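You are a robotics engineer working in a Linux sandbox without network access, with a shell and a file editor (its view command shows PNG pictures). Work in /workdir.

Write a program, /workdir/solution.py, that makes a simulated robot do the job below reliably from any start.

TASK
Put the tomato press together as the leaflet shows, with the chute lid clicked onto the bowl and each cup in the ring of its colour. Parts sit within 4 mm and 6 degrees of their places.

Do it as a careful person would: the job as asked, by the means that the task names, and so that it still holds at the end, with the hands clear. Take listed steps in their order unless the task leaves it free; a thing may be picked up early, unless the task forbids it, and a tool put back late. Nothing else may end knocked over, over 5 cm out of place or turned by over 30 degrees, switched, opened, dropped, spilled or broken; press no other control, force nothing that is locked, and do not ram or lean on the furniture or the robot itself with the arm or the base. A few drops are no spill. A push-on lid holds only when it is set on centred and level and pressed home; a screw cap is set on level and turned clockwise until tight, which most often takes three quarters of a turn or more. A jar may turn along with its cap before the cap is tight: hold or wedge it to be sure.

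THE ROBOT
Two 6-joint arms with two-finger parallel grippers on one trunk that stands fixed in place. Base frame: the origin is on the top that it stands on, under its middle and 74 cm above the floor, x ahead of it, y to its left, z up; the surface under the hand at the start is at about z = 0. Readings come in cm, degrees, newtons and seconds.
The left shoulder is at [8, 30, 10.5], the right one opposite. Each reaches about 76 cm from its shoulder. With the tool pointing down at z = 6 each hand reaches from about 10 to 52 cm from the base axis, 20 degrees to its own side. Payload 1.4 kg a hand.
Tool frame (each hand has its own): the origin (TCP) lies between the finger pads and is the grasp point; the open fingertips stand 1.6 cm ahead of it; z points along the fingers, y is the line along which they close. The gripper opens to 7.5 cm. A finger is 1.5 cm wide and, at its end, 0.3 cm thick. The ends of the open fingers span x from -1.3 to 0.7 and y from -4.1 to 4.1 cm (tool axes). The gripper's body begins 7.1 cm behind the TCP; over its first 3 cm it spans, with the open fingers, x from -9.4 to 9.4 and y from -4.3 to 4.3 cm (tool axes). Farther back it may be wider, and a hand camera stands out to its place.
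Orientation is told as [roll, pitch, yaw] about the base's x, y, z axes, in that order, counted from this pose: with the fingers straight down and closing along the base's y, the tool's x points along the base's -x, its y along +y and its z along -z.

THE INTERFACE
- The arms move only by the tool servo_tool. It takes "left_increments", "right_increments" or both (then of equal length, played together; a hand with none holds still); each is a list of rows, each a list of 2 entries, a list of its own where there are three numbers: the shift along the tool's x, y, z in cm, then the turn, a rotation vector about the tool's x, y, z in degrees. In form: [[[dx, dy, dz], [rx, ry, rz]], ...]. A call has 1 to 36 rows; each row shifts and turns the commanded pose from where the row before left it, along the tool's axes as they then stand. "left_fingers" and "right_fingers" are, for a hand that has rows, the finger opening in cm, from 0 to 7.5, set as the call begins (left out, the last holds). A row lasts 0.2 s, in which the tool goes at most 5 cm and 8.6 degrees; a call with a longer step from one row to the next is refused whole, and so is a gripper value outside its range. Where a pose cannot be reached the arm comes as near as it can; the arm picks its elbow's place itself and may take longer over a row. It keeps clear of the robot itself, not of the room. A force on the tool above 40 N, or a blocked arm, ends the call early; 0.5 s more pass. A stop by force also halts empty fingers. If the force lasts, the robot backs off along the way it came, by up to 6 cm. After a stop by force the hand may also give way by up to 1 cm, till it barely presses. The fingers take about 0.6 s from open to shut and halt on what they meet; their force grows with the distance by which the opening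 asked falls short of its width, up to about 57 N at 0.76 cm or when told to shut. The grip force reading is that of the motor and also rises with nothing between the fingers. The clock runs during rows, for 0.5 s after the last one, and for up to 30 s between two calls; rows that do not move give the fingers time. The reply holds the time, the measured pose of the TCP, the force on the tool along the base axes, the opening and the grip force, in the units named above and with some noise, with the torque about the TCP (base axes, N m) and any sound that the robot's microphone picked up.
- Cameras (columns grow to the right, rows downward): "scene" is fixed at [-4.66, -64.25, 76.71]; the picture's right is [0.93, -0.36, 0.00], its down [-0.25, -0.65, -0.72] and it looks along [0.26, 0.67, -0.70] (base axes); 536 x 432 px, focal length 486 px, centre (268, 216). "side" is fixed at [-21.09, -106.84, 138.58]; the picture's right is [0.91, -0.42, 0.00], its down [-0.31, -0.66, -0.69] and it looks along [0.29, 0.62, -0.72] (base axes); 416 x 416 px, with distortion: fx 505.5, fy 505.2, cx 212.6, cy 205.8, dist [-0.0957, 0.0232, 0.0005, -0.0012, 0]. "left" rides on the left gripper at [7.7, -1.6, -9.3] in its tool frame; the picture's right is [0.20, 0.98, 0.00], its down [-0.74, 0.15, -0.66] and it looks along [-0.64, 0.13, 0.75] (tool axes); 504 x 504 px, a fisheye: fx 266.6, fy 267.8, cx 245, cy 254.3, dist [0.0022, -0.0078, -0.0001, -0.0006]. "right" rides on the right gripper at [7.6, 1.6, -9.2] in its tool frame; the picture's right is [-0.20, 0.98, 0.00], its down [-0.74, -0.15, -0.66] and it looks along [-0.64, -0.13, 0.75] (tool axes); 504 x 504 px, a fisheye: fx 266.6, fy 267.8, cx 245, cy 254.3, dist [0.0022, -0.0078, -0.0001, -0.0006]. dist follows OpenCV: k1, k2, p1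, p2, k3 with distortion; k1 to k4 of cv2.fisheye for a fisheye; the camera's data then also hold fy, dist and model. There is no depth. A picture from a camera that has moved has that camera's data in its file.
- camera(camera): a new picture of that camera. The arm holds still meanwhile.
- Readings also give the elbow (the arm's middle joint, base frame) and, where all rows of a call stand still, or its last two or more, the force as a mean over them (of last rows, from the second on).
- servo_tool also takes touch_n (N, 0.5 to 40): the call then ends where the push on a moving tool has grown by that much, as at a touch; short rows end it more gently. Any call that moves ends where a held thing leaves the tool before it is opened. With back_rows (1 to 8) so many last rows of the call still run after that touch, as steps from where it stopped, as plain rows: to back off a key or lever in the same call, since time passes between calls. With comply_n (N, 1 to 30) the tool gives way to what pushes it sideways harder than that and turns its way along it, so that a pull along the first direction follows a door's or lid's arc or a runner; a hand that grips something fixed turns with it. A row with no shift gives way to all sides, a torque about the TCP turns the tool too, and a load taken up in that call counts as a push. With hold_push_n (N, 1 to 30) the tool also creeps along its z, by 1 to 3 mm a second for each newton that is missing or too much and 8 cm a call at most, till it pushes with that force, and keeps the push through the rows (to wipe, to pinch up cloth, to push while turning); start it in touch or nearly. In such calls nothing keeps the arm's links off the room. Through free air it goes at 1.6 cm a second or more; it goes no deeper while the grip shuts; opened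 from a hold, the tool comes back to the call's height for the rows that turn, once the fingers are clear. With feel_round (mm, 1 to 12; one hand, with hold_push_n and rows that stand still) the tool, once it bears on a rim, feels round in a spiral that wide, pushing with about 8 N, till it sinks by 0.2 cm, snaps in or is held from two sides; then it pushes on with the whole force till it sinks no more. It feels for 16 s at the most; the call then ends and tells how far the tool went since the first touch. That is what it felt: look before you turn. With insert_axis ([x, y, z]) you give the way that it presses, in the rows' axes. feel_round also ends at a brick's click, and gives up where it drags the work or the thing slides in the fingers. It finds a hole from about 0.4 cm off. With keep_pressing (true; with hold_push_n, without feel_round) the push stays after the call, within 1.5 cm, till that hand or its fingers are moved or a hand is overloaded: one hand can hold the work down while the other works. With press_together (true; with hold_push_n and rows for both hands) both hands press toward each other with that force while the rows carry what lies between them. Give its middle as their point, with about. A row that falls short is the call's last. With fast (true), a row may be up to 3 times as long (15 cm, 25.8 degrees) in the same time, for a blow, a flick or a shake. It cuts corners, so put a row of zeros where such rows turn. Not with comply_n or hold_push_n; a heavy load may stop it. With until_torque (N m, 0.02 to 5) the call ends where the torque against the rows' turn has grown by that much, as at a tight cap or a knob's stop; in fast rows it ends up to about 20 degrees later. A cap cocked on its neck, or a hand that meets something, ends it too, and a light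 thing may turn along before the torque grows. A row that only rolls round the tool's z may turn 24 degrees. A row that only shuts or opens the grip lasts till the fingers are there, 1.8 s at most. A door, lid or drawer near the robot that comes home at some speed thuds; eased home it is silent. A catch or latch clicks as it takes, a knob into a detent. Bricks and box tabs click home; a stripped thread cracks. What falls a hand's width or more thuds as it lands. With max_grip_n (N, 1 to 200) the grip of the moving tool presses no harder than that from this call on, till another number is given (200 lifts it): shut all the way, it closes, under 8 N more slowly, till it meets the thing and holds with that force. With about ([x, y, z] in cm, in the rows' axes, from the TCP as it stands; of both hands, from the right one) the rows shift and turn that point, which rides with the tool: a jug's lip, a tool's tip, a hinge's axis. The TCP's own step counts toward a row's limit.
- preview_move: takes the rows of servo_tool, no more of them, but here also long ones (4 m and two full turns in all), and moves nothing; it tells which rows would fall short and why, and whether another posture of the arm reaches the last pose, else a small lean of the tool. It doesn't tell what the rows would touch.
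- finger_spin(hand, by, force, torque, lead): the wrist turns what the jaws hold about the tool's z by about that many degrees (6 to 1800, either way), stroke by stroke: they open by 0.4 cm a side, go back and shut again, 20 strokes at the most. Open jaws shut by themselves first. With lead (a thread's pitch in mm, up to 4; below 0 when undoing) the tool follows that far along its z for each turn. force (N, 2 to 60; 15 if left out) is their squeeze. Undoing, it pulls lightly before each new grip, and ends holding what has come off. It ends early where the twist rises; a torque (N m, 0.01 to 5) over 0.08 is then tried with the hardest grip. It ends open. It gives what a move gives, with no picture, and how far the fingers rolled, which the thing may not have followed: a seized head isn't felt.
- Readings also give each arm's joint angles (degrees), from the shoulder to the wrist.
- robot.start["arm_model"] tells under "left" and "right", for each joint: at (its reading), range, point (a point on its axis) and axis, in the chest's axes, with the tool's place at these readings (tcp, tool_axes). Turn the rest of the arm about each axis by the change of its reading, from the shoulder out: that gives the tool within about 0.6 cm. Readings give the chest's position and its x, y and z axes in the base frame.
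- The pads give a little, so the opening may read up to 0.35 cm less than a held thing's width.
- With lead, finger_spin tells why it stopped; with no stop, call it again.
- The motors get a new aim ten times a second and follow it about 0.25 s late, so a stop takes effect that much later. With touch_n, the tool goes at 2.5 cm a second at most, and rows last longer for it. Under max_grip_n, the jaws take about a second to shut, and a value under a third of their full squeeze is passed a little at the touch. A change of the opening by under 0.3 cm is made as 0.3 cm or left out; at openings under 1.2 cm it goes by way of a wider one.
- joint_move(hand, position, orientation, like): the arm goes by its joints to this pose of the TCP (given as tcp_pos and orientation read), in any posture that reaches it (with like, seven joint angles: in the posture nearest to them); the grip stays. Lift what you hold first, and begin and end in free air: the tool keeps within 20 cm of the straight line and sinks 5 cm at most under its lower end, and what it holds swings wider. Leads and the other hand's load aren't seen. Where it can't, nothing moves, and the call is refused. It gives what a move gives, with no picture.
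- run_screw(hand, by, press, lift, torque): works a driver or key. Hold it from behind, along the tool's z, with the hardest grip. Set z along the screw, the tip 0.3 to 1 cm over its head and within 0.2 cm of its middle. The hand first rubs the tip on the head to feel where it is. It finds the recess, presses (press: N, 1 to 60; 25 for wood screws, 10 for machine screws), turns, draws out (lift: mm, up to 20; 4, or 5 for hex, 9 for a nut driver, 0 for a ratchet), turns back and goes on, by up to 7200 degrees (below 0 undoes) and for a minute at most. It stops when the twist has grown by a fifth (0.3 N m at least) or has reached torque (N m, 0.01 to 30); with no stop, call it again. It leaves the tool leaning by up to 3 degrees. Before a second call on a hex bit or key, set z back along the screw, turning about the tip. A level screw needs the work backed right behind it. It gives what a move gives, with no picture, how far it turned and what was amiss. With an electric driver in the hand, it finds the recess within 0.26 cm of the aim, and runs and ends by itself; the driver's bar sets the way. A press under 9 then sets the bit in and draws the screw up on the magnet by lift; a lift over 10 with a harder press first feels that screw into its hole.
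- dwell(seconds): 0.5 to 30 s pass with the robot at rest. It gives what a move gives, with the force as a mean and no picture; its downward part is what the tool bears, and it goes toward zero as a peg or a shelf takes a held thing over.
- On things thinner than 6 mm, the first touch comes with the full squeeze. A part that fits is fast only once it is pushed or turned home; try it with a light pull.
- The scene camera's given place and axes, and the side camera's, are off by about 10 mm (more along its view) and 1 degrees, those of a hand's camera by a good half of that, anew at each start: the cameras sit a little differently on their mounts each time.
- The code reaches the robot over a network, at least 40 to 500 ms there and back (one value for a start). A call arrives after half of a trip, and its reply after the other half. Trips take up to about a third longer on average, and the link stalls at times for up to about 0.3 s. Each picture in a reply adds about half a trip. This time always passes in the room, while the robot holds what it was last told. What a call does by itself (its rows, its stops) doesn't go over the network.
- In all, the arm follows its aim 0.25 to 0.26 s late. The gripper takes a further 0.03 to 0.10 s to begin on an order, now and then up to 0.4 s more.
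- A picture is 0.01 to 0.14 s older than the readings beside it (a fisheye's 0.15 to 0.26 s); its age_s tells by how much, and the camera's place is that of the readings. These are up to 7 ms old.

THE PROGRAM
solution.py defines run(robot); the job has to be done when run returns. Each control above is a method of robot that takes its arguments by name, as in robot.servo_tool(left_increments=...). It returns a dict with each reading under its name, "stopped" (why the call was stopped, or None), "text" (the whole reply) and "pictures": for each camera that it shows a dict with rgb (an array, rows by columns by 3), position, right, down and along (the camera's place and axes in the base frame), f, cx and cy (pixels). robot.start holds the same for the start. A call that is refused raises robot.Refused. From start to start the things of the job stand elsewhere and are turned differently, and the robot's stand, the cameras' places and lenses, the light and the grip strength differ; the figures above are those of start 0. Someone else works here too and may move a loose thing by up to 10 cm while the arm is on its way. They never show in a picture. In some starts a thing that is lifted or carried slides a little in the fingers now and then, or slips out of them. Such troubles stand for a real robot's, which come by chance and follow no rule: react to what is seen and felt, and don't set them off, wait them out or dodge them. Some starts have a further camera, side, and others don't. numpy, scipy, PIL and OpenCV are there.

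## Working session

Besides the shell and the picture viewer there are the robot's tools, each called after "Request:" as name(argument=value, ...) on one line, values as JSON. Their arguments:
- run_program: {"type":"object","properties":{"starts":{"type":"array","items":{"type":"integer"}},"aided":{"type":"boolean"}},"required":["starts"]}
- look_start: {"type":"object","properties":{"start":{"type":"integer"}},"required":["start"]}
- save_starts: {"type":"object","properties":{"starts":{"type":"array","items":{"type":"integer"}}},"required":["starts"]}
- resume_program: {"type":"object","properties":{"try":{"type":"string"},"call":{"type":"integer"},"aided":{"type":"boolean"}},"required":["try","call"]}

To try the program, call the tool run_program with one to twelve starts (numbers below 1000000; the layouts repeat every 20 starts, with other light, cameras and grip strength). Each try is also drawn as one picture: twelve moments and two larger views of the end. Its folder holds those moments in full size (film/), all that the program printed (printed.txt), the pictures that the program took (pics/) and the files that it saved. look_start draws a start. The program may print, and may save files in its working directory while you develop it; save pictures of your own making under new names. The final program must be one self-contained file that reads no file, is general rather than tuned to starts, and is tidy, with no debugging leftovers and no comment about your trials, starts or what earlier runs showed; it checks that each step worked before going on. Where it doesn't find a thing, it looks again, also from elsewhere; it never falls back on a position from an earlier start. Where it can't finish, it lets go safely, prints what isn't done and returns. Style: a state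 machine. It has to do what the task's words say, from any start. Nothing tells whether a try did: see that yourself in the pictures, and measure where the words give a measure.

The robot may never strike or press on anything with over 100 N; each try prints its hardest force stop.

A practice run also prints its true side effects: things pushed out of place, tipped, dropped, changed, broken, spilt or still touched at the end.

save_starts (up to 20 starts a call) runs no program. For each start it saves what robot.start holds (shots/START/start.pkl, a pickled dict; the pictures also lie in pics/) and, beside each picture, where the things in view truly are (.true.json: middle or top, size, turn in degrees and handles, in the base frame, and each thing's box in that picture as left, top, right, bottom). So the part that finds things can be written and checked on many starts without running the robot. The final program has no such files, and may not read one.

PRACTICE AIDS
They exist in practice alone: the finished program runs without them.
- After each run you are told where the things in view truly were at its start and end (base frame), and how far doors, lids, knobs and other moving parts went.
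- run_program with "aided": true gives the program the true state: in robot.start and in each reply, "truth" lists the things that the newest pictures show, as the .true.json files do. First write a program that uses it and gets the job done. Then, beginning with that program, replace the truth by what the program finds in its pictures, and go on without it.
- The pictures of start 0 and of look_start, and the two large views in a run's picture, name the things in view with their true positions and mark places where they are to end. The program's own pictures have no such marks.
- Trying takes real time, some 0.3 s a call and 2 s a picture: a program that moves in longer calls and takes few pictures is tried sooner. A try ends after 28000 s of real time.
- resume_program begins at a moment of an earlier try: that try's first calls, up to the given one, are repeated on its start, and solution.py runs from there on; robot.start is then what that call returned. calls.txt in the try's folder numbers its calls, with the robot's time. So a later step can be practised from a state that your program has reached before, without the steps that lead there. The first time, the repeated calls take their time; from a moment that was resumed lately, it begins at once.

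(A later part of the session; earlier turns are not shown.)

```bash
cd /workdir && cat src/i_plan.py src/g_scene.py
```

```text
# ---------------------------------------------------------------- grips and ways

TURNS = np.arange(0, 360, 10)
DROPS = np.array([0, 0.3, 0.5, 0.7, 0.9, 1.1])
UNEASY = np.array([110, np.inf, np.inf, np.inf, 70, 130])
STAND_OFF, HOVER, FAR, LEAST_ROOM = 3.5, 2.0, 4.0, 0.15


@dataclasses.dataclass
class Hold:
    """A way to hold a part."""

    lip: tuple          # radius and height of the edge that the fingers pass; at radius 0 they take it across
    depth: float        # how far they pass it
    width: float        # of what they hold
    gape: float         # how much wider than that they are opened
    tilts: tuple        # of the tool from the upright
    lean: float = 0     # of the wall that they hold
    shut: float = 0     # the opening asked for to hold it
    slant: bool = False  # the fingers come and go along their own length, and not along the wall

    def stance(self, part):
        """The pose for which the part is gripped: its own, but a soft ring is taken as if it lay level."""
        if not self.shut:
            return part.world
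        middle = shift(*part.middle)
        M = part.world @ middle
        return pose(turn_onto(M[:3, 2], UP) @ M[:3, :3], M[:3, 3]) @ inv(middle)

    def grip(self, turn, side, tilt):
        """The tool's pose in the part's axes, and the way in which it comes off the part."""
        wall = rot_z(turn) @ rot_x(-side * self.lean)
        R = wall @ rot_y(-tilt) @ TOOL_DOWN
        tips = rot_z(turn) @ [0, side * self.lip[0], self.lip[1]]
        beyond = self.depth / 2 * math.tan(math.radians(tilt - 20)) if tilt < 55 else 1.2
        tips += wall @ [max(beyond, -1.2), 0, -self.depth]
        away = -R[:, 2] / max(math.cos(math.radians(tilt)), 0.7) if self.slant else wall[:, 2]
        return pose(R, tips - R @ [-0.13, 0, 1.6]), away

    def for_setting_aside(self):
        """The same hold at all the tilts that may help to set a part down elsewhere, or to stand it up."""
        tilts = range(-15, 46, 15) if self.shut or self.lip[0] else range(-45, 121, 15)
        return dataclasses.replace(self, tilts=tilts, slant=not self.shut)


@dataclasses.dataclass(eq=False)
class Step:
    """A step of the leaflet."""

    part: str
    host: str           # what it sits on
    seat: np.ndarray    # its pose in the host's axes
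    entry: float        # the height over the seat at which the narrow fit begins
    weight: float
    holds: list
    spares: tuple = ()  # further holds, good only for setting it aside
    period: int = 10    # it fits its seat at every so many degrees of turn
    play: float = 0     # how far it can turn either way in that fit
    clicks: bool = False
    aside: bool = False  # it is only set down on the table, to be taken anew

    def set_aside(self, base, place, period=10):
        """The step that sets the same part down at a pose on the table."""
        holds = [hold.for_setting_aside() for hold in self.holds] + list(self.spares)
        return Step(self.part, "base", inv(base.world) @ place, 0.5, self.weight, holds, period=period, aside=True)


def edgewise(radius, height):
    """The hold on a wide rim for which the tool lies nearly in the rim's plane."""
    return Hold((radius, height), 0.6, 0.7, 2.4, (55, 65, 72), slant=True)


def leaflet_steps(red_side):
    """The steps in their order; red_side is the side of the base (1 or -1) on which the red ring lies."""
    tilts = (10, 20, 30, 40, 50)
    cups = [Step(name, "base", shift(side * RING[0], RING[1], 0.45), 0.85, 0.5,
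                 [Hold((3.26, 7.0), 1.6, 0.35, 2.0, (0, 10, 20, 30, 40), lean=3)],
                 spares=[Hold((0, 7.0), 3.0, 6.5, 1.0, range(45, 121, 15), slant=True)])
            for name, side in (("red cup", red_side), ("green cup", -red_side))]
    return cups + [
        Step("bowl", "base", shift(0, 0, 9.9), 1.8, 1.6, [Hold((5.33, 6.2), 2.0, 0.4, 2.0, tilts)],
             spares=[edgewise(5.33, 6.2)], period=360, play=1.8),
        Step("seal", "base", shift(0, 0, 10.4), 1.3, 0.1,
             [Hold((0, 1.15), 0.75, 4.44, 1.1, (11, 14, 18, 22), shut=4.0)],
             spares=[Hold((1.83, 1.15), 0.75, 0.7, 1.2, range(-15, 46, 15))]),
        Step("cage", "bowl", shift(0, 0, 0.5), 5.7, 0.6, [Hold((4.78, 6.38), 1.0, 0.4, 1.8, tilts)],
             spares=[edgewise(4.78, 6.38)], period=60),
        Step("sieve", "bowl", shift(0, 0, 0.5), 1.2, 0.9, [Hold((4.22, 7.6), 1.2, 0.45, 1.8, tilts)],
             spares=[edgewise(4.22, 7.6)]),
        Step("auger", "base", shift(0, 0, 11.75), 2.6, 0.9, [Hold((0, 7.4), 1.9, 1.52, 2.0, tilts)],
             spares=[Hold((0, 4.6), 2.4, 5.6, 1.8, range(60, 136, 15), slant=True)], period=60, play=10),
        Step("lid", "bowl", shift(0, 0, 5.4), 0.9, 1.0, [Hold((0, 8.5), 2.8, 4.86, 2.2, tilts + (60,))], clicks=True),
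        Step("funnel", "lid", shift(0, 0, 7.2), 1.3, 0.5,
             [Hold((5.18, 3.6), 1.8, 0.25, 1.7, (-20, 0, 20, 40), lean=48)]),
        Step("pusher", "lid", shift(0, 0, 4.25), 4.6, 1.0, [Hold((0, 7.9), 2.2, 2.56, 2.0, (30, 40, 50, 60))])]


def tucked(swing):
    """A posture that is high and near the shoulder, with the camera on the table."""
    return np.array([swing, -27, 100, 85, 90, 0], float)


def facing(arm, thing):
    """The tucked posture that is swung toward a thing."""
    return tucked(np.clip(-arm.side * heading((thing.world - arm.root)[:2, 3]), -80, 60))


def raised(M, by):
    return shift(0, 0, by) @ M


class Room:
    """What an arm has to keep clear of."""

    def __init__(self, scene, arm, other, other_posture):
        self.scene, self.arm = scene, arm
        self.solids = [(MAST, np.eye(4))] + [([s for s in t.solids if s.drawn or t.name not in TRAYS], t.world)
                                             for t in scene.known() if t.holder is not arm]
        self.load = [np.pad(apply(t.pose, t.points[::len(t.points) // 150 + 1]), ((0, 0), (0, 1)))
                     for t in scene.known() if t.holder is arm]
        hand = placed(other.true_tool(other_posture), gripper_balls(other.side, WIDE_OPEN))
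        self.other = np.r_[self.links(other, other_posture), hand[hand[:, 3] > 0], hand[::7]] + [0, 0, 0, 4]

    @staticmethod
    def links(arm, q):
        frames = link_frames(arm.side, q)
        return np.concatenate([placed(frames[k], balls) for k, balls in LINK_BALLS.items()], -2)

    def gaps(self, q, width, loaded=True):
        """For each posture, the room left to the table, to the other arm, to each thing and to itself, up to FAR."""
        hand = np.vstack([gripper_balls(self.arm.side, width), *(self.load if loaded else [])])
        links, hand, bulky = self.links(self.arm, q), placed(self.arm.true_tool(q), hand), hand[:, 3] > 0
        body, upper_arm = hand[:, bulky, None], links[:, None, :len(LINK_BALLS[1])]
        to_itself = (norm((body - upper_arm)[..., :3], axis=-1) - (body + upper_arm)[..., 3]).min((1, 2)) + 0.3
        balls = np.concatenate([hand, links], 1)
        centres, radii = balls[..., :3].reshape(-1, 3), balls[..., 3].ravel()
        near = norm(centres - self.other[:, :3].mean(0), axis=1) < 40
        to_arm = np.full(len(centres), np.inf)
        to_arm[near] = (cdist(centres[near], self.other[:, :3]) - self.other[:, 3]).min(1)
        gaps = [centres[:, 2] - 0.3, to_arm] + [distance_to(s, M, centres, FAR + radii) for s, M in self.solids]
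        gaps = (np.array(gaps) - radii).reshape(len(gaps), len(q), -1).min(2)
        return np.minimum(np.c_[gaps.T, to_itself], FAR)

    def strain(self, tools, width, least=LEAST_ROOM):
        """For rows of tool poses, the cost of each pose: it grows near the joints' limits and near things.

        It is infinite for the whole row where one of its poses is out of reach."""
        q = self.arm.posture_for(tools)
        reached = norm((self.arm.true_tool(q) - tools)[..., :3, 3], axis=-1) < 0.1
        slack = np.where(reached, leeway(q), -1)
        cost = 4 * np.exp(-np.maximum(slack, 0) / 5) + (((q - [0, 0, 0, 0, 90, 0]) / UNEASY) ** 2).sum(-1)
        fine = slack.min(1) > 1
        cost[~fine] = np.inf
        if fine.any():
            gaps = self.gaps(q[fine].reshape(-1, 6), width, loaded=False).reshape(fine.sum(), q.shape[1], -1)
            cost[fine] += np.where(gaps.min(2) > least, 5 * np.exp(-gaps / 0.7).sum(2), np.inf)
        return cost

    def detours(self, q, backs=(0, 7)):
        """Postures over this one, and between it and the tucked one."""
        tool, out = forward(self.arm.side, q), [tucked(q[0]), (q + tucked(q[0])) / 2]
        across = rot_z(-self.arm.side * q[0])[:, 1]
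        for rise, back in itertools.product((2.5, 5, 8, 12, 17), backs):
            for pitch in (0, 10, 20, 30, 40):
                place = tool[:3, 3] + rise * UP - back * np.cross(across, UP)
                higher = pose(rot(-pitch * across) @ tool[:3, :3], place)
                if leeway(inverse(self.arm.side, higher)) > 1:
                    out.append(inverse(self.arm.side, higher))
                    break
        return out

    def route(self, goal, width, margin):
        """The postures that lead the arm clear of everything to goal, or None."""
        side, nodes = self.arm.side, [self.arm.q] + self.detours(self.arm.q)
        first = len(nodes)
        nodes += self.detours(goal) + [goal]
        ends = np.array([nodes[0], goal])
        end_gaps, end_places = self.gaps(ends, width), forward(side, ends)[:, :3, 3]

        @functools.cache
        def length(i, j):
            return way_length(side, nodes[i], nodes[j])

        @functools.cache
        def clear(i, j):
            q = np.linspace(nodes[i], nodes[j], int(length(i, j) / 1.5) + 2)
            away = cdist(forward(side, q)[:, :3, 3], end_places)[..., None]
            needed = np.minimum(end_gaps - 0.3 * np.abs(end_gaps) - 0.15 + 0.06 * margin * away, margin).min(1)
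            return all((self.gaps(q[some], width) > needed[some]).all() for some in (np.s_[1::4], np.s_[:]))

        last = len(nodes) - 1
        ways = [(0, last)] + [(0, k, last) for k in range(1, last)]
        ways += [(0, i, j, last) for i in range(1, first) for j in range(first, last)]
        for way in sorted(ways, key=lambda w: sum(length(*leg) + 4 for leg in zip(w, w[1:]))):
            if all(clear(*leg) for leg in sorted(zip(way, way[1:]), key=lambda leg: length(*leg))):
                return [nodes[k] for k in way[1:]]
        return None


@dataclasses.dataclass
class Plan:
    arm: Arm
    hold: Hold
    grip: np.ndarray    # the tool's pose in the part's axes
    away: np.ndarray    # the way off the part, in its axes
    turn: float         # of the part on its seat
    drop: float         # the height over the seat at which it is let go
    cost: float

    def before(self, part, distance):
        """The tool's pose when its fingers are that far off the part."""
        return self.hold.stance(part) @ shift(*self.away * (self.hold.depth + distance)) @ self.grip

    def on(self, part):
        """The tool's pose when it holds the part."""
        return self.hold.stance(part) @ self.grip


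def seat_of(scene, step):
    return scene.things[step.host].world @ step.seat


def hover_height(scene, step):
    """How high over its seat a part is clear of all that stands round the seat."""
    part, seat = scene.things[step.part], seat_of(scene, step)[:3, 3]
    points = np.concatenate([apply(t.world, t.points) for t in scene.known() if t is not part])
    under = norm((points - seat)[:, :2], axis=1) < part.foot + 0.3
    return max(points[under, 2].max(initial=0) - seat[2] + 0.3, step.entry) + HOVER


def put_costs(room, step, hold, grips, least=LEAST_ROOM):
    """For tool poses in the seat's axes: what it costs to set the part down so, and from what height it drops."""
    heights = np.r_[DROPS, np.linspace(DROPS[-1], hover_height(room.scene, step), 4)[1:]]
    lifts = np.array([shift(0, 0, h) for h in heights])
    strain = room.strain(lifts @ seat_of(room.scene, step) @ grips[:, None], hold.width + 0.6, least)
    costs = np.maximum.accumulate(strain[:, ::-1], axis=1)[:, ::-1][:, :len(DROPS)] + 2.5 * DROPS
    return costs.min(1), DROPS[costs.argmin(1)]


def best_plan(room, step, shunned=(), near=None):
    """The grip with which this arm can best take the part where it stands, and set it on its seat.

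    Grips like the shunned ones cost more, and so do those far from the tool's pose near."""
    part, best = room.scene.things[step.part], None
    fits = (TURNS - TURNS[:, None]) % step.period == 0
    for hold in step.holds:
        for tilt, side in itertools.product(hold.tilts, (-1, 1) if hold.lip[0] else (1,)):
            grips, aways = (np.array(v) for v in zip(*(hold.grip(turn, side, tilt) for turn in TURNS)))
            backs = np.array([[shift(*away * d) for d in (0, hold.depth, hold.depth + STAND_OFF)] for away in aways])
            tools = hold.stance(part) @ backs @ grips[:, None]
            take = room.strain(tools, hold.width + hold.gape).max(1) + abs(tilt - 25) / 40
            for earlier in shunned:
                take += 3 * np.exp(-norm((grips - earlier)[:, :3, :3], axis=(1, 2)) / 0.5)
            if near is not None:
                take += np.minimum(norm((tools[:, -1] - near) * [4, 4, 4, 0.5], axis=(1, 2)), 2.5)
            if take.min() >= (best.cost if best else np.inf):
                continue
            put, drops = put_costs(room, step, hold, grips)
            costs = np.where(fits, take[:, None] + put, np.inf)
            i, j = np.unravel_index(costs.argmin(), costs.shape)
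            if costs[i, j] < (best.cost if best else np.inf):
                best = Plan(room.arm, hold, grips[i], aways[i], TURNS[j] - TURNS[i], drops[j], costs[i, j])
    return best


def plan_as_held(room, step, plan):
    """The plan again, for the way in which the part truly sits in the fingers; None if it can't be set down so."""
    turns = (plan.turn + TURNS)[TURNS % step.period == 0]
    grips = spin(2, turns) @ inv(room.scene.things[step.part].pose)
    put, drops = put_costs(room, step, plan.hold, grips, least=-0.1)
    put += np.minimum(np.abs(wrap(turns - plan.turn)) / 20, 1.5)
    k = put.argmin()
    return dataclasses.replace(plan, turn=turns[k], drop=drops[k]) if np.isfinite(put[k]) else None


def free_places(scene, part, count):
    """Level, roomy places among the things, and at a handy distance from a shoulder, for a part to stand on."""
    things = [t for t in scene.known() if t is not part]
    bounds = ConvexHull(np.concatenate([apply(t.world, t.points)[:, :2] for t in things])).equations
    places = TABLE[::37]
    places = places[(places @ bounds[:, :2].T + bounds[:, 2]).max(1) < -part.foot]
    places = np.c_[places, np.zeros(len(places))]
    for tray in (t for t in things if t.name in TRAYS):
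        places[np.abs(apply(inv(tray.world), places))[:, :2].max(1) < tray.foot, 2] = part.stands_at
    R = rot_z(heading(scene.base.world[:, 0]))
    outline = part.points[::len(part.points) // 80 + 1] @ R.T
< truncated lines 287-302 >
..., 0, ((3.8, -0.6, 0.28), (0.5, 0.2, 0.12))),
    "red cup": (cup_shape, 0, ((3.7, 1.2, 0.72), (0.6, 0.35, 0.25))),
    "base": (base_shape, 1, ((4.75, 0.03, 0.13), (0.4, 0.04, 0.04))),
    "bowl": (bowl_shape, 1, ((4.4, -0.07, -0.035), (0.3, 0.04, 0.04))),
    "funnel": (funnel_shape, 0, ((4.1, 0.95, 0.57), (0.4, 0.27, 0.18))),
    "lid": (lid_shape, 0, ((4.7, -0.045, -0.025), (0.3, 0.04, 0.04))),
    "sieve": (sieve_shape, 0, ((4.25, -0.04, 0.01), (0.45, 0.06, 0.05))),
    "cage": (cage_shape, 6, ((4.75, 0.03, 0.13), (0.35, 0.05, 0.04))),
    "pusher": (pusher_shape, 0, ((3.5, -0.03, -0.01), (0.3, 0.07, 0.05))),
    "auger": (auger_shape, 2, ((3.85, 0.31, 0.45), (0.35, 0.08, 0.16))),
    "seal": (seal_shape, 0, ((4.0, -0.48, -0.66), (0.45, 0.12, 0.16))),
    "green tray": (tray_shape, 2, ((4.4, -0.18, 0.045), (0.3, 0.04, 0.04))),
    "white tray": (tray_shape, 2, ((4.9, 0.04, 0.06), (0.35, 0.04, 0.04))),
}
TRAYS = ("green tray", "white tray")
TABLE = np.stack(np.meshgrid(np.arange(-4, 60, 0.6), np.arange(-85, 85, 0.6)), -1).reshape(-1, 2)
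MAST = [Lathe([(0, 0), (5.2, 0), (5.2, 5), (0, 5)], drawn=False),
        Lathe([(0, 0), (3, 0), (3, 90), (0, 90)], pose(rot_y(-12), (0, 0, 4)), drawn=False)]
STANDING = sigmas(0.7, 0.7, 0.2, 0.15, 0.15, 5)
FALLEN = sigmas(0.7, 0.7, 0.6, 7, 7, 7)
NUDGED = sigmas(1.2, 1.2, 0.05, 0.1, 0.1, 8)
SLID = sigmas(0.5, 0.5, 0.6, 7, 7, 7)
GOOD_FIT, FAIR_FIT, NO_FIT, LEAST_EDGES = 0.6, 0.5, 0.3, 14


def visible(view, points, blockers):
    """Those of the points, in the camera's axes, that the picture shows."""
    points = points[view.usable[view.index(view.project(points))] > 0]
    for solids, at in blockers:
        points = points[first_hit(solids, at, np.zeros(3), points) > 1]
    return points


def colour_share(view, thing, M, blockers):
    """How well the colour goes with the thing where it would show at pose M, and what share of it would."""
    step = len(thing.points) // 200 + 1
    points, normals = apply(M, thing.points[::step]), thing.normals[::step] @ M[:3, :3].T
    points = (points + 0.05 * normals)[(unit(-points) * normals).sum(1) > 0.2]
    points = points[first_hit(thing.shape, M, np.zeros(3), points) > 1]
    shown = visible(view, points, blockers)
    likeness = view.likeness(thing.colour)[view.index(view.project(shown))]
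    return likeness.sum() / max(len(shown), 1), len(shown) / max(len(points), 1)


class Hunt:
    """A search of the whole table, in one picture, for a thing that stands upright on it."""

    def __init__(self, view, camera, thing, blockers):
        self.view, self.thing, self.eye, self.to_camera = view, thing, camera[:3, 3], inv(camera)
        self.rng, self.outlines = np.random.default_rng(0), {}
        self.free = view.usable.copy()
        for solid in blockers[0][0]:
            corners = view.project(apply(blockers[0][1], solid.points))
            cv2.fillConvexPoly(self.free, cv2.convexHull(corners.astype(np.int32)), 0)
        self.likeness = view.likeness(thing.colour) * self.free

    def bearing(self, places):
        return np.degrees(np.arctan2(self.eye[1] - places[:, 1], self.eye[0] - places[:, 0]))

    def pixels(self, places, points):
        """Where these points of the thing would show, for each of its places (x, y, turn)."""
        M = spin(2, places[:, 2])
        M[:, :2, 3], M[:, 2, 3] = places[:, :2], self.thing.stands_at
        M = (self.to_camera @ M).astype(np.float32)
        return self.view.project(points.astype(np.float32) @ M[:, :3, :3].swapaxes(1, 2) + M[:, None, :3, 3])

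    def colour(self, places, count):
        points = self.thing.points[np.linspace(0, len(self.thing.points) - 1, count).astype(int)]
        at = self.view.index(self.pixels(places, points))
        return self.likeness[at].sum(1) / np.maximum(self.free[at].sum(1), 0.5 * count)

    def outline(self, far, bearing):
        """Edge points, and points just beyond them, as they show from that far and that side."""
        if (far, bearing) not in self.outlines:
            eye = rot_z(bearing) @ [far, 0, self.eye[2]]
            p, t, n, there, _ = all_edges(self.thing.shape, eye)
            k = np.flatnonzero(there)
            k = k[::len(k) // 250 + 1]
            k = k[first_hit(self.thing.shape, np.eye(4), eye, p[k] + 0.04 * n[k] - eye) > 1]
            k = k[np.linspace(0, len(k) - 1, 70).astype(int)]
            self.outlines[far, bearing] = np.stack([p[k], p[k] + 0.05 * t[k]])
        return self.outlines[far, bearing]

    def edges(self, places, level):
        far = 8 * np.rint(norm(places[:, :2] - self.eye[:2], axis=1) / 8) + 0.1
        bearing = 30 * np.rint((self.bearing(places) - places[:, 2]) % (360 / (self.thing.order or 360)) / 30)
        keys, which = np.unique(np.c_[far, bearing], axis=0, return_inverse=True)
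        value = np.zeros(len(places))
        for k, key in enumerate(keys):
            at, beyond = (self.pixels(places[which == k], p) for p in self.outline(*key))
            index = self.view.index(at)
            seen = self.view.edge_maps()[level][(bin_of((beyond - at)[..., ::-1] * [-1, 1]), *index)]
            value[which == k] = (seen * self.free[index]).sum(1) / np.maximum(self.free[index].sum(1), 45)
        return value * BLURS[level]

    def turned(self, places):
        """The places with their turns brought into one period; a round thing faces the eye."""
        order, bearing = self.thing.order, self.bearing(places)
        places[:, 2] = bearing - ((bearing - places[:, 2]) % (360 / order) if order else 0)
        return places

    def best_places(self, allowed, count):
        places = self.turned(np.c_[allowed, self.rng.uniform(0, 360, len(allowed))])
        places = np.repeat(places[self.colour(places, 12) > 0.25], 8 if self.thing.order == 1 else 1, 0)
        places[:, 2] = self.rng.uniform(0, 360, len(places))
        places = self.turned(places[self.rng.permutation(len(places))[:4000]])
        lever = np.array([1, 1, math.radians(self.thing.radius) if self.thing.order else 0])
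        for level, step in ((0, 0.1 * self.thing.radius), (0, 0.05 * self.thing.radius), (1, 0.2), (1, 0)):
            if not len(places):
                return []
            value = self.edges(places, level) + 0.5 * self.colour(places, 40)
            order, kept = np.argsort(-value)[:500], []
            while len(order) and len(kept) < (24 if step > 0.2 else 8 if step else count):
                kept.append(places[order[0]])
                order = order[norm((places[order] - kept[-1]) * lever, axis=1) > max(2 * step, 1.0)]
            places = np.array(kept)
            if step:
                more = np.repeat(places, 50, 0) + self.rng.normal(size=(50 * len(kept), 3)) * step / (lever + 1e-9)
                places = self.turned(np.r_[places, more])
        return [pose(rot_z(a), (x, y, self.thing.stands_at)) for x, y, a in places]


class Scene:
    """All that the hands' cameras have told of the things."""

    def __init__(self, belief):
        self.belief = belief
        self.things = {name: Thing(name, shape(), colour, order) for name, (shape, order, colour) in LOOKS.items()}
        self.base, self.red_side = self.things["base"], 0.0

    def known(self):
        return [thing for thing in self.things.values() if thing.pose is not None]

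    def put(self, thing, holder, world, spread):
        """The thing now rides with this holder, at that pose within that covariance."""
        thing.holder, thing.pose = holder, world if holder is None else inv(holder.world) @ world
        thing.solids, thing.astray = thing.shape, False
        self.belief.reset(thing, spread)

    def loose(self, thing):
        """Whether it stands free on the table or in a ring, so that someone may move it."""
        return thing.name not in TRAYS and (thing.holder is None or thing.holder is self.base and thing.pose[2, 3] < 2)

    def astray(self):
        return [thing for thing in self.things.values() if thing.astray and self.loose(thing)]

    def doubt(self, thing, spread):
        self.belief.fade(self.belief.rows[thing], 1.0, spread)

    def blockers(self, arm, thing):
        to_camera = inv(arm.camera)
        return [(finger_shape(round(arm.width, 1)), inv(arm.mount))] + [
            (other.solids, to_camera @ other.world) for other in self.known() if other is not thing]

    @staticmethod
    def sight(arm, world):
        """A pose in the camera's axes, and the terms of the error that the arm adds to it."""
        M = inv(arm.camera) @ world
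        return M, [(member, -J) for member, J in arm.terms(world)] + arm.mount_terms(M)

    def fit_fingers(self, arm, view):
        M = inv(arm.mount)
        terms = arm.mount_terms(M)
        fit = locate(view, finger_shape(round(arm.width, 2)), M, self.belief.spread(terms), tries=5)
        if fit.score > GOOD_FIT:
            self.belief.learn(terms, M, fit)

    def follow(self, arm, view, thing, unsure=False):
        """Fits a known thing to a picture: True if it is there, False if not, None if the picture can't tell.

        If unsure, the thing may have moved a little since it was last seen."""
        (M, terms), blockers = self.sight(arm, thing.world), self.blockers(arm, thing)
        terms += thing.terms(thing.world)
        spread = self.belief.spread(terms) + FIT_FLOOR
        turns = (-24, -16, -8, 8, 16, 24) if thing.features and spread[5, 5] > 7 ** 2 else ()
        fit = locate(view, thing.solids, M, spread, blockers, turns=turns)
        if unsure and fit.score < 0.7:
            doubt = SLID if thing.holder else thing.about_middle(NUDGED, thing.world[:3, :3])
            doubt = doubt + SLID * (thing.holder is None and tilt_of(thing.world) > 4)
            moved = locate(view, thing.solids, M, spread + doubt, blockers, tries=5)
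            if moved.score > max(fit.score + 0.08, FAIR_FIT) and moved.count > LEAST_EDGES:
                self.doubt(thing, doubt)
                fit = moved
        depth = np.r_[unit(inv(M)[:3, 3]), 0, 0, 0] * (0 if thing.solids is thing.shape else 0.3)
        return self.accept(arm, view, thing, fit, thing.floor + np.outer(depth, depth))

    def accept(self, arm, view, thing, fit, floor):
        if fit.count < LEAST_EDGES:
            return None
        if fit.score < FAIR_FIT:
            thing.astray |= fit.count > 2 * LEAST_EDGES and (fit.score < NO_FIT or thing is self.base)
            return False
        thing.astray = False
        M, terms = self.sight(arm, thing.world)
        self.belief.learn(terms + thing.terms(thing.world), M, fit, floor)
        if thing is self.base:
            self.read_rings(arm, view)
        else:
            self.find_turn(arm, view, thing)
        return True

    def find(self, arm, view, thing, within=np.inf, fallen=False):
        """Looks for a thing all over the table, or that near its last place; tells whether it was found.

        One that may have fallen is also sought aslant, and on its side."""
        places = self.open_places(thing, 0.5 if fallen else 0.8)
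        if within < np.inf:
            places = places[norm(places - thing.world[:2, 3], axis=1) < within]
        standing = STANDING * (1 if thing.small else np.diag([1, 1, 0.01, 1, 1, 1]))
        upright = Hunt(view, arm.camera, thing, self.blockers(arm, thing)).best_places(places, 3)
        guesses = [(world, standing, 0.04, ()) for world in upright]
        if fallen and thing.small:
            guesses += [(world, thing.about_middle(FALLEN, world[:3, :3]), 0, ()) for world in upright]
            for tilt in thing.lying_tilts():
                rest = thing.resting(rot_y(tilt))
                lying = Thing(thing.name, transformed(thing.shape, rest), thing.colour, 1)
                turns = np.arange(0, 360 / thing.order, 15)[1:] if thing.features else ()
                for world in Hunt(view, arm.camera, lying, self.blockers(arm, thing)).best_places(places, 2):
                    guesses.append((world @ rest, thing.about_middle(FALLEN, rest[:3, :3]), 0, turns))
        best, stands = (0, None), (thing.pose, thing.holder)
        for world, spread, bonus, turns in guesses:
            thing.pose, thing.holder = world, None
            (M, terms), blockers = self.sight(arm, world), self.blockers(arm, thing)
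            fit = locate(view, thing.shape, M, self.belief.spread(terms) + spread, blockers,
                         swarm=600 if bonus else 2500, turns=turns)
            colour, share = colour_share(view, thing, fit.pose, blockers)
            if fit.score > GOOD_FIT and colour > 0.55 and (fit.score - NO_FIT) * fit.count > (9 if share > 0.6 else 55):
                best = max(best, (fit.score + 0.3 * colour + bonus, (fit, world, spread)), key=lambda pair: pair[0])
        thing.pose, thing.holder = stands
        if best[1] is None:
            return False
        fit, world, spread = best[1]
        self.put(thing, None, world, spread)
        thing.turn_proof = 0
        return self.accept(arm, view, thing, fit, thing.floor + sigmas(0, 0, 0, 0, 0, 5))

    def open_places(self, thing, apart):
        """The places on the table that are apart from the other things by this share of both feet."""
        places = TABLE[norm(TABLE, axis=1) > 4 + thing.foot]
        for other in self.known():
            if other is not thing and other.holder is None and (other.name in TRAYS) == (thing.name in TRAYS):
                away = norm(places - apply(other.pose, other.middle)[:2], axis=1)
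                places = places[away > apart * (thing.foot + other.foot)]
        return places

    def find_turn(self, arm, view, thing):
        """Tries every turn of a nearly round thing about its axis, unless an earlier picture has settled it."""
        if not thing.features or thing.turn_proof > 6 or thing.holder is not None:
            return
        M = inv(arm.camera) @ thing.world
        blockers = self.blockers(arm, thing) + [(thing.body, M)]
        turns, merits = np.arange(0, 360 / thing.order, 3), []
        for turn in turns:
            o = Outline(view, thing.features, M @ pose(rot_z(turn)), blockers)
            merits.append((view.agreement(o.pixels, o.normals, 1.5) - 0.35) @ o.weight if len(o.ids) else 0)
        merits, best = np.array(merits), turns[np.argmax(merits)]
        proof = merits.max() - merits[np.abs(wrap((turns - best) * thing.order)) > 25].max()
        if proof > thing.turn_proof:
            thing.turn_proof = proof
            self.belief.turn(thing, wrap(best * thing.order) / thing.order, 3)

    def read_rings(self, arm, view):
        """Gathers on which side of the base the red ring lies: it is the redder one."""
        circle = Lathe.revolve([[3.7, 0.05]], np.linspace(0, 2 * np.pi, 40))
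        for side in (-1, 1):
            points = apply(inv(arm.camera) @ self.base.world, circle + RING * [side, 1, 1])
            points = visible(view, points, self.blockers(arm, None))
            self.red_side += side * view.tints[view.index(view.project(points))][:, 1].sum()
```

```bash
cd /workdir && sed -n 283,297p src/i_plan.py; sed -n 1,6p src/g_scene.py; cat src/f_belief.py src/h_arm.py; cat dev/t23.py dev/off.py dev/drop.py
```

```text
    for tray in (t for t in things if t.name in TRAYS):
        places[np.abs(apply(inv(tray.world), places))[:, :2].max(1) < tray.foot, 2] = part.stands_at
    R = rot_z(heading(scene.base.world[:, 0]))
    outline = part.points[::len(part.points) // 80 + 1] @ R.T
    points = (places[:, None] + outline).reshape(-1, 3)
    rooms = [distance_to([s for s in t.solids if s.drawn], t.world, points, 3).reshape(len(places), -1).min(1)
             + 1.5 * (t.name in TRAYS) for t in things]
    rooms = np.min(rooms, axis=0)
    to_shoulders = cdist(places[:, :2], [(6, 30), (6, -30)])
    worth = rooms - np.abs(to_shoulders - 36).min(1) / 6 - np.maximum(to_shoulders.max(1) - 55, 0) / 15
    chosen = []
    for k in np.argsort(-worth):
        if rooms[k] > 2 and len(chosen) < count and all(norm(places[k] - p) > 8 for p in chosen):
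            chosen.append(places[k])
    return [pose(R, p) for p in chosen]
# ---------------------------------------------------------------- finding and following the things

#        name: shape, order, colour (mean and spread of brightness, red over green, yellow over blue)
LOOKS = {
    "green cup": (cup_shape, 0, ((3.8, -0.6, 0.28), (0.5, 0.2, 0.12))),
    "red cup": (cup_shape, 0, ((3.7, 1.2, 0.72), (0.6, 0.35, 0.25))),
# ---------------------------------------------------------------- what is known of the arms and the things

FIT_FLOOR = sigmas(0.03, 0.03, 0.03, 0.15, 0.15, 0.15)
SLACK = sigmas(0.09, 0.09, 0.1, 0.25, 0.3, 0.25)
SQUASHED = np.diag([0.91, 1.045, 1, 1])
JOINTS, SAG, ROOT, FLANGE, PLAY, MOUNT = (slice(a, a + 6) for a in range(0, 36, 6))
ARM_SPREAD = np.r_[[1.0, 1.0, 1.2, 2.0, 2.0, 1.5], [1e-4, 0.02, 0.03, 0.08, 0.1, 1e-4], [0.6, 0.6, 0.3, 0.5, 0.5, 0.3],
                   [0.25, 0.25, 0.25, 0.8, 0.8, 0.8], np.sqrt(np.diag(SLACK)), [0.4, 0.4, 0.9, 0.5, 0.5, 0.5]]


class Belief:
    """A Kalman filter over small corrections to its members, each of which takes its own in by correct()."""

    def __init__(self):
        self.cov, self.rows = np.zeros((0, 0)), {}

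    def reset(self, member, spread):
        """From now on the member is known within this covariance, whatever is known of the others."""
        if member not in self.rows:
            self.rows[member] = len(self.cov) + np.arange(len(spread))
            self.cov = np.pad(self.cov, (0, len(spread)))
        self.fade(self.rows[member], 0.0, spread)

    def fade(self, rows, kept, added):
        self.cov[rows] *= kept
        self.cov[:, rows] *= kept
        self.cov[np.ix_(rows, rows)] += added

    def turn(self, thing, angle, doubt):
        """Turns a thing about its axis; its turn is then known within doubt."""
        rows, J = self.rows[thing], np.kron(np.eye(2), rot_z(-angle))
        thing.pose = thing.pose @ pose(rot_z(angle))
        self.cov[rows] = J @ self.cov[rows]
        self.cov[:, rows] = self.cov[:, rows] @ J.T
        self.fade(rows[5:], 0.0, doubt ** 2)

    def matrix(self, terms):
        H = np.zeros((6, len(self.cov)))
        for member, part in terms:
            H[:, self.rows[member]] += part
        return H

    def spread(self, terms):
        """The covariance of a sum of the members' corrections, each times its matrix."""
        H = self.matrix(terms)
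        return H @ self.cov @ H.T + 1e-6 * np.eye(6)

    def learn(self, terms, expected, fit, floor=FIT_FLOOR):
        """Takes in a fit of a pose that was expected elsewhere, and whose nudge the terms make up."""
        H = self.matrix(terms)
        shared = self.cov @ H.T
        gain = shared @ inv(np.eye(6) + fit.info @ (H @ shared + floor))
        correction = gain @ (fit.info @ gap(expected, fit.pose) + fit.pull)
        self.cov -= gain @ fit.info @ shared.T
        self.cov = (self.cov + self.cov.T) / 2
        for member, rows in self.rows.items():
            member.correct(correction[rows])


class ArmModel:
    """Where a tool and its camera truly are at given readings of the joints."""

    def __init__(self, name, belief):
        self.name, self.side, self.belief = name, SIDES[name], belief
        self.errors = np.zeros(len(ARM_SPREAD))
        belief.reset(self, sigmas(*ARM_SPREAD))
        s = self.side
        along = unit([-0.643, 0.1335 * s, 0.7542])
        right = unit(np.cross([-0.7385, 0.153 * s, -0.6565], along))
        self.drawn_mount = pose(np.array([right, np.cross(along, right), along]).T, (7.72, -1.58 * s, -9.3))
        self.root = shift(6, 30 * s, 0)
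        self.q, self.width, self.seen_at = np.zeros(6), 7.5, np.zeros(6)

    def correct(self, change):
        self.errors += change

    def true_tool(self, q):
        e = self.errors
        tool = forward(self.side, q + e[JOINTS] + e[SAG] * weight_pull(self.side, q))
        return nudge(nudge(self.root, e[ROOT]) @ inv(self.root) @ tool, e[FLANGE] + e[PLAY])

    def posture_for(self, tool):
        """The readings at which the tool truly has this pose."""
        q = inverse(self.side, tool)
        for _ in range(3):
            q = inverse(self.side, forward(self.side, q) @ inv(self.true_tool(q)) @ tool)
        return q

    @property
    def world(self):
        return self.true_tool(self.q)

    @property
    def mount(self):
        return nudge(self.drawn_mount, self.errors[MOUNT])

    @property
    def camera(self):
        return self.world @ self.mount

    def terms(self, M):
        """How the errors of the model move a pose M that rides with the tool."""
        J, pull, tool = jacobian(self.side, self.q), weight_pull(self.side, self.q), self.world
        moves = np.c_[J, J * pull, carried(self.root, tool), np.eye(6), np.eye(6), np.zeros((6, 6))]
        return [(self, carried(tool, M) @ moves)]

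    def mount_terms(self, M):
        """How the error of the camera's mount moves what is seen at pose M in its axes."""
        return [(self, np.c_[np.zeros((6, 30)), -carried(np.eye(4), M)])]

    def loosen(self):
        """Forgets as much of the joints' play as they may have changed it by since the last picture."""
        kept = 0.85 * math.exp(-norm(self.q - self.seen_at) / 40)
        self.errors[PLAY] *= kept
        self.belief.fade(self.belief.rows[self][PLAY], kept, (1 - kept ** 2) * SLACK)
        self.seen_at = self.q


class Thing:
    """A thing of the job. Its pose is told in the axes of its holder: the table (None), the base or an arm.

    order is the number of turns about its axis that leave it looking the same, or 0 if it is round.
    It is astray while the pictures show that it isn't at that pose."""

    def __init__(self, name, solids, colour, order=0):
        self.name, self.shape, self.solids, self.colour, self.order = name, solids, solids, colour, order
        self.pose, self.holder, self.astray = None, None, False
        self.points, self.normals = skin_of(solids, 1.2)
        self.radius = np.hypot(*self.points[:, :2].T).max()
        self.height = self.points[:, 2].max()
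        self.foot = np.abs(self.points[:, :2]).max(0).min()
        self.middle = (self.points.min(0) + self.points.max(0)) / 2
        self.small = self.radius < 12
        self.body = [s for s in solids if isinstance(s, Lathe) and not s.frame[:3, 3].any()]
        self.features = [s for s in solids if s not in self.body and self.small]
        self.turn_proof = 0
        self.stands_at = 0.3 if self.small else 0
        self.floor = FIT_FLOOR * (100 if self.height < 2 and not self.small else 1)

    def correct(self, change):
        if self.pose is not None:
            self.pose = nudge(self.pose, change)

    def squash(self, direction):
        """A soft ring now shows narrower along a direction in its axes, and longer across it."""
        turn = pose(rot_z(heading(direction)))
        self.solids = transformed(self.shape, turn @ SQUASHED @ turn.T)

    def lying_tilts(self):
        """The tilts at which it can lie on its side."""
        points = skin_of([s for s in self.shape if s in self.body or isinstance(s, Rib)], 0.3)[0]
        profile = np.c_[np.hypot(*points[:, :2].T), points[:, 2]]
        hull = ConvexHull(profile.round(1))
        sides = zip(hull.equations, profile[hull.simplices])
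        return [heading((-z, r)) for (r, z, _), (a, b) in sides if r > 0.5 and norm(a - b) > 2]

    def safe_lean(self):
        """A tilt from which it falls back onto its foot."""
        return min(0.6 * heading((self.middle[2], self.points[self.points[:, 2] < 0.1, 0].max())), 25)

    def resting(self, R):
        """Its pose when it rests at this orientation, with its middle over the origin."""
        return pose(R, -np.r_[R[:2] @ self.middle, (self.points @ R[2]).min()])

    def stood_up(self):
        """The pose in which it would stand on the table, right under its present place."""
        world = self.world
        return pose(turn_onto(world[:3, 2], UP) @ world[:3, :3], (*world[:2, 3], self.stands_at))

    def about_middle(self, spread, R):
        """A covariance told about its middle in level axes, as that of a nudge when it has orientation R."""
        J = carried(pose(R.T, self.middle), np.eye(4))
        return J @ spread @ J.T

    @property
    def world(self):
        return self.pose if self.holder is None else self.holder.world @ self.pose

    def terms(self, M):
        """How the errors of this thing and of its holder move a pose M that rides with it."""
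        return [(self, carried(self.world, M))] + ([] if self.holder is None else self.holder.terms(M))
# ---------------------------------------------------------------- moving an arm

ROWS_A_CALL = 36
WIDE_OPEN = 7.5
STIFFNESS = np.array([140.0, 140, 140, 20, 20, 20])  # N cm a degree
# Degrees by which each joint lags: always, by friction, by the hand's weight, by the friction under that weight.
LAG = np.array([[0, 0.36, 0, 0], [0, 0.1, -0.1, 0.85], [0, 0.3, -0.1, 0.5],
                [0.1, 0.66, -1.5, 0.75], [0, 0.58, -1.5, 0.75], [0, 0.52, 0, 0]])


class Stopped(Exception):
    """A move that should have gone through free air did not."""


def camera_pose(picture):
    u, _, vt = np.linalg.svd(np.array([picture[k] for k in ("right", "down", "along")]).T)
    return pose(u @ vt, picture["position"])


class Arm(ArmModel):
    """An arm whose soft joints are led by as much as their friction and their load hold them back."""

    def __init__(self, robot, name, belief):
        super().__init__(name, belief)
        self.robot = robot
        self.read(robot.start)
        self.aim = forward(self.side, self.q)
        self.drawn_mount = inv(self.aim) @ camera_pose(robot.start["pictures"][name])
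        self.lag, self.lag_spread = LAG.copy(), np.tile(sigmas(0.4, 0.1, 0.2, 0.1), (6, 1, 1))
        self.weight, self.weight_at, self.heard = 0.0, np.zeros(3), ""

    def read(self, reply):
        roll, pitch, yaw = reply[self.name + "_orientation"]
        tool = pose(rot_z(yaw) @ rot_y(pitch) @ rot_x(roll) @ TOOL_DOWN, reply[self.name + "_tcp_pos"])
        self.q, self.width = inverse(self.side, tool), reply[self.name + "_gripper_width"]

    def look(self):
        picture = self.robot.camera(camera=self.name)["pictures"][self.name]
        self.q = inverse(self.side, camera_pose(picture) @ inv(self.drawn_mount))
        self.loosen()
        return View(picture)

    def command(self, tools, fingers=None):
        """Sends the aim through these poses, a row or more for each; tells why it stopped, if it did."""
        rows = []
        for tool in tools:
            whole = gap(self.aim, tool)
            count = int(max(norm(whole[:3]) / 4.8, norm(whole[3:]) / 8.3)) + 1
            for left in range(count, 0, -1):
                step = gap(self.aim, blend(self.aim, tool, 1 / left)).round(6)
                rows.append([step[:3].tolist(), step[3:].tolist()])
                self.aim = nudge(self.aim, step)
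        options = {} if fingers is None else {self.name + "_fingers": float(min(fingers, WIDE_OPEN))}
        for k in range(0, len(rows), ROWS_A_CALL):
            reply = self.robot.servo_tool(**{self.name + "_increments": rows[k:k + ROWS_A_CALL]}, **options)
            self.read(reply)
            self.heard += reply["text"].partition("heard:")[2].partition("\n")[0]
            if reply["stopped"] or "out of reach" in reply["text"]:
                self.aim = forward(self.side, self.q)
                self.doubt_lag(0.5)
                return reply["stopped"] or "out of reach"
        return None

    def doubt_lag(self, by):
        self.lag_spread[:, 0, 0] += by ** 2

    def follow(self, postures, free=True, push=0.0, fingers=None):
        """Takes the joints through these readings, a row each, while it pushes down with that force.

        In free air it learns how they lag."""
        postures = np.array(postures)
        steps, senses = np.diff(np.vstack([self.q, postures]), axis=0), [np.zeros(6)]
        for step in steps:
            senses.append(np.clip(senses[-1] + step / 0.12, -1, 1))
        sense, pull = np.array(senses[1:]), weight_pull(self.side, postures) / 30
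        causes = np.stack([np.ones_like(pull), sense, pull, sense * np.abs(pull)], -1)
        load = (push - self.weight) * weight_pull(self.side, postures, self.weight_at) / STIFFNESS
        aims = np.clip(postures + (causes * self.lag).sum(-1) + load, LOW - 1.5, HIGH + 1.5)
        stopped = self.command(forward(self.side, np.r_[aims, aims[-1:]]), fingers)
        if stopped:
            raise Stopped(stopped)
        if free:
            self.doubt_lag(0.05 + 0.004 * np.abs(steps.sum(0)).max())
            self.learn_lag(causes[-1], postures[-1] - self.q, 0.2 + 0.08 * np.abs(steps).max())

    def learn_lag(self, causes, short, noise):
        for k in np.flatnonzero(np.abs(causes[:, 1]) == 1):
            h, P = causes[k], self.lag_spread[k]
            gain = P @ h / (h @ P @ h + noise ** 2)
            self.lag[k] += gain * np.clip(short[k], -1, 1)
            self.lag_spread[k] = P - np.outer(gain, h @ P)

    def travel(self, way, speed=3.0, fingers=None):
        """Goes by the joints through some postures, easing from one to the next."""
        postures, start = [], self.q
        for goal in way:
            s = np.linspace(0, 1, int(1.5 * way_length(self.side, start, goal) / speed) + 3)[1:, None]
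            postures += list(start + (goal - start) * s * s * (3 - 2 * s))
            start = goal
        self.follow(postures, fingers=fingers)
        if np.abs(self.q - way[-1]).max() > 2.5:
            self.align_aim(way[-1])

    def align_aim(self, q):
        """Sets the aim anew, at a posture close by."""
        tool = forward(self.side, q)
        angles = Rotation.from_matrix(tool[:3, :3] @ TOOL_DOWN).as_euler("xyz", degrees=True)
        try:
            self.read(self.robot.joint_move(hand=self.name, position=tool[:3, 3].tolist(),
                                            orientation=angles.tolist(), like=np.insert(q, 2, 0).tolist()))
        except self.robot.Refused as refusal:
            raise Stopped(str(refusal)) from refusal
        self.aim, self.lag[:, 0] = tool, LAG[:, 0]
        self.doubt_lag(0.2)

    def glide(self, *goals, speed=0.6, **options):
        """Takes the tool along straight lines through poses that it is truly to have."""
        tools = [self.world]
        for goal in goals:
            start, way = tools[-1], gap(tools[-1], goal)
            count = int(max(norm(way[:3]), norm(way[3:]) / 3) / speed) + (2 if len(goals) == 1 else 1)
            tools += [blend(start, goal, k / count) for k in range(1, count + 1)]
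        self.follow(self.posture_for(np.array(tools[1:])), **options)

    def settle(self, goal, point, within, tries=8):
        """Glides to a pose, and again until a point that rides with the tool is about that close to its place."""
        for k in range(tries):
            off = apply(self.world, point) - apply(goal, point)
            if norm(off * [1, 1, 0.3]) < within * 1.08 ** k and norm(gap(self.world, goal)[3:]) < 1.2:
                return
            self.glide(goal)

    def set_fingers(self, opening):
        if self.command([self.aim], opening):
            self.command([self.aim], opening)
        self.doubt_lag(0.2)


def way_length(side, a, b):
    """About how far the hand goes between two postures, with its turn counted in."""
    tools = forward(side, np.linspace(a, b, 4))
    return max(norm(np.diff(tools[:, :3, 3], axis=0), axis=1).sum(),
               norm(rotvec(inv(tools[0]) @ tools[-1])) / 1.7, np.abs(a - b).max() / 2)
from off import *
def tell(run,name):
    j=job(run,name); t=j.part; print(run,t.name,apply(t.world,t.middle),'z',t.world[2,3].round(2),'tilt',round(tilt_of(t.world)),'top->',round(heading(t.world[:,2])))
    for arm in j.arms.values():
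        R=j.room(arm); st=j.step.set_aside(j.scene.base,free_places(j.scene,t,1)[0])
        for h in st.holds:
            line=''
            for tilt in range(-120,136,15):
                g,aw=(np.array(v) for v in zip(*(h.grip(turn,1,tilt) for turn in TURNS)))
                backs=np.array([[shift(*away*d) for d in (0,h.depth,h.depth+STAND_OFF)] for away in aw])
                c=R.strain(h.stance(t)@backs@g[:,None],h.width+h.gape).max(1)
                if np.isfinite(c).any(): line+=f' {tilt}:{np.isfinite(c).sum()}({c.min():.0f})'
            print('  ',arm.name,h.lip,line)
    return j
if __name__=='__main__':
    tell('021_start12','142_choose'); tell('021_start0','307_choose'); tell('021_start3','342_choose')
# offline: load a dumped state
import os,sys; os.makedirs('/tmp/off',exist_ok=True); _cwd=os.getcwd(); os.chdir('/tmp/off')
exec(open('/workdir/dev/harness.py').read()); os.chdir(_cwd)
class Fake:
    def __init__(s): s.start=start(0)
def job(run,name):
    d=pickle.load(open(sorted(glob.glob(f"/workdir/runs/{run}*/state{name}*"),key=len)[0],'rb')); j=Job(Fake()); load(j,d); return j
def pic(run,n):
    f=glob.glob(f'/workdir/runs/{run}*/pics/{n:03d}_*.png')[0]; d=json.load(open(f[:-4]+'.json')); d['rgb']=cv2.imread(f)[:,:,::-1]; return d
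def shot(run,call):
    d=min(glob.glob(f"/workdir/runs/{run}*"),key=len); cams=[int(l.split()[0]) for l in open(d+'/calls.txt') if 'camera' in l]
    fs=[f for f in sorted(glob.glob(d+'/pics/*.png')) if not os.path.basename(f).startswith('000')]
    f=fs[len(fs)-len(cams)+cams.index(call)]; p=json.load(open(f[:-4]+'.json')); p['rgb']=cv2.imread(f)[:,:,::-1]; return p
def relook(j,run,call):
    p=shot(run,call); a=j.arm; a.q=inverse(a.side,camera_pose(p)@inv(a.drawn_mount)); a.loosen(); j.view=View(p); return j.view
# dev: lets a part go early in its carry
RNG=np.random.default_rng(int(abs(time.time()*1000))%10**6)
_fol=Arm.follow
def follow(s,postures,*a,**k):
    if ST.get('drop') and ST['state']=='carry':
        h=ST.pop('drop'); P=np.array(postures); z=forward(s.side,P)[:,2,3]-forward(s.side,s.q)[2,3]
        n=max(int(np.argmax(z>min(h,z.max()-.5))),2)
        _fol(s,P[:n]); _fol(s,P[n:n+3],fingers=min(s.width+2.5,7.5)); log('DROPPED from',round(z[n]+2,1))
        s.command([s.aim]*4,0.0 if ST['dropped']!='seal' else 4.0)
        raise Stopped('the held thing left the tool')
    return _fol(s,postures,*a,**k)
Arm.follow=follow
_grasp=Job.grasp; ONCE=set()
def grasp(j):
    r=_grasp(j)
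    if r.__name__=='carry' and j.step.part not in ONCE and j.step.part in CFG.get('drop',[j.step.part]) and RNG.random()<CFG.get('chance',1):
        ST['drop']=RNG.uniform(2,11); ST['dropped']=j.step.part
    ONCE.add(j.step.part)
    return r
Job.grasp=grasp
if CFG.get('stat'):
    _ls=leaflet_steps
    def leaflet_steps(side):
        S=_ls(side); Z={'base':0,'bowl':9.9,'lid':15.3}
        return [dataclasses.replace(s,host='base',seat=shift(0,0,Z[s.host])@s.seat) for s in S]
    def recover(j):
        p=j.part; a=j.arm; n=NAMES[p.name]; x,y=p.world[:2,3]; a.weight=0
        j.scene.put(p,None,pose(None,(x,y,.3)),STANDING); ST['state']='stat'
        j.go(tucked(a.q[0])); p.pose=None; ST['truth'].pop(n,None); j.look(reach=60); t=ST['truth'].get(n)
        ST['state']='stat'; d=dump(j); d['truth']=t; d['part']=p.name; d['near']=(x,y); pickle.dump(d,open(f'fell_{p.name.replace(" ","")}.pkl','wb'))
        f=j.scene.find(a,j.view,p)
        builtins.print(p.name,t and (round(math.hypot(t['centre'][0]-x,t['centre'][1]-y)),t['tilt'],t['foot_top_z'][0]),f,end='; ')
        j.todo.pop(0); j.setbacks=0; j.shunned=[]
        return j.choose
    Job.recover=recover
    Job.setback=lambda j,w,s:(log('!!',w),s)[1]
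    def give_up(j): j.todo.pop(0); return j.choose
    Job.give_up=give_up
```

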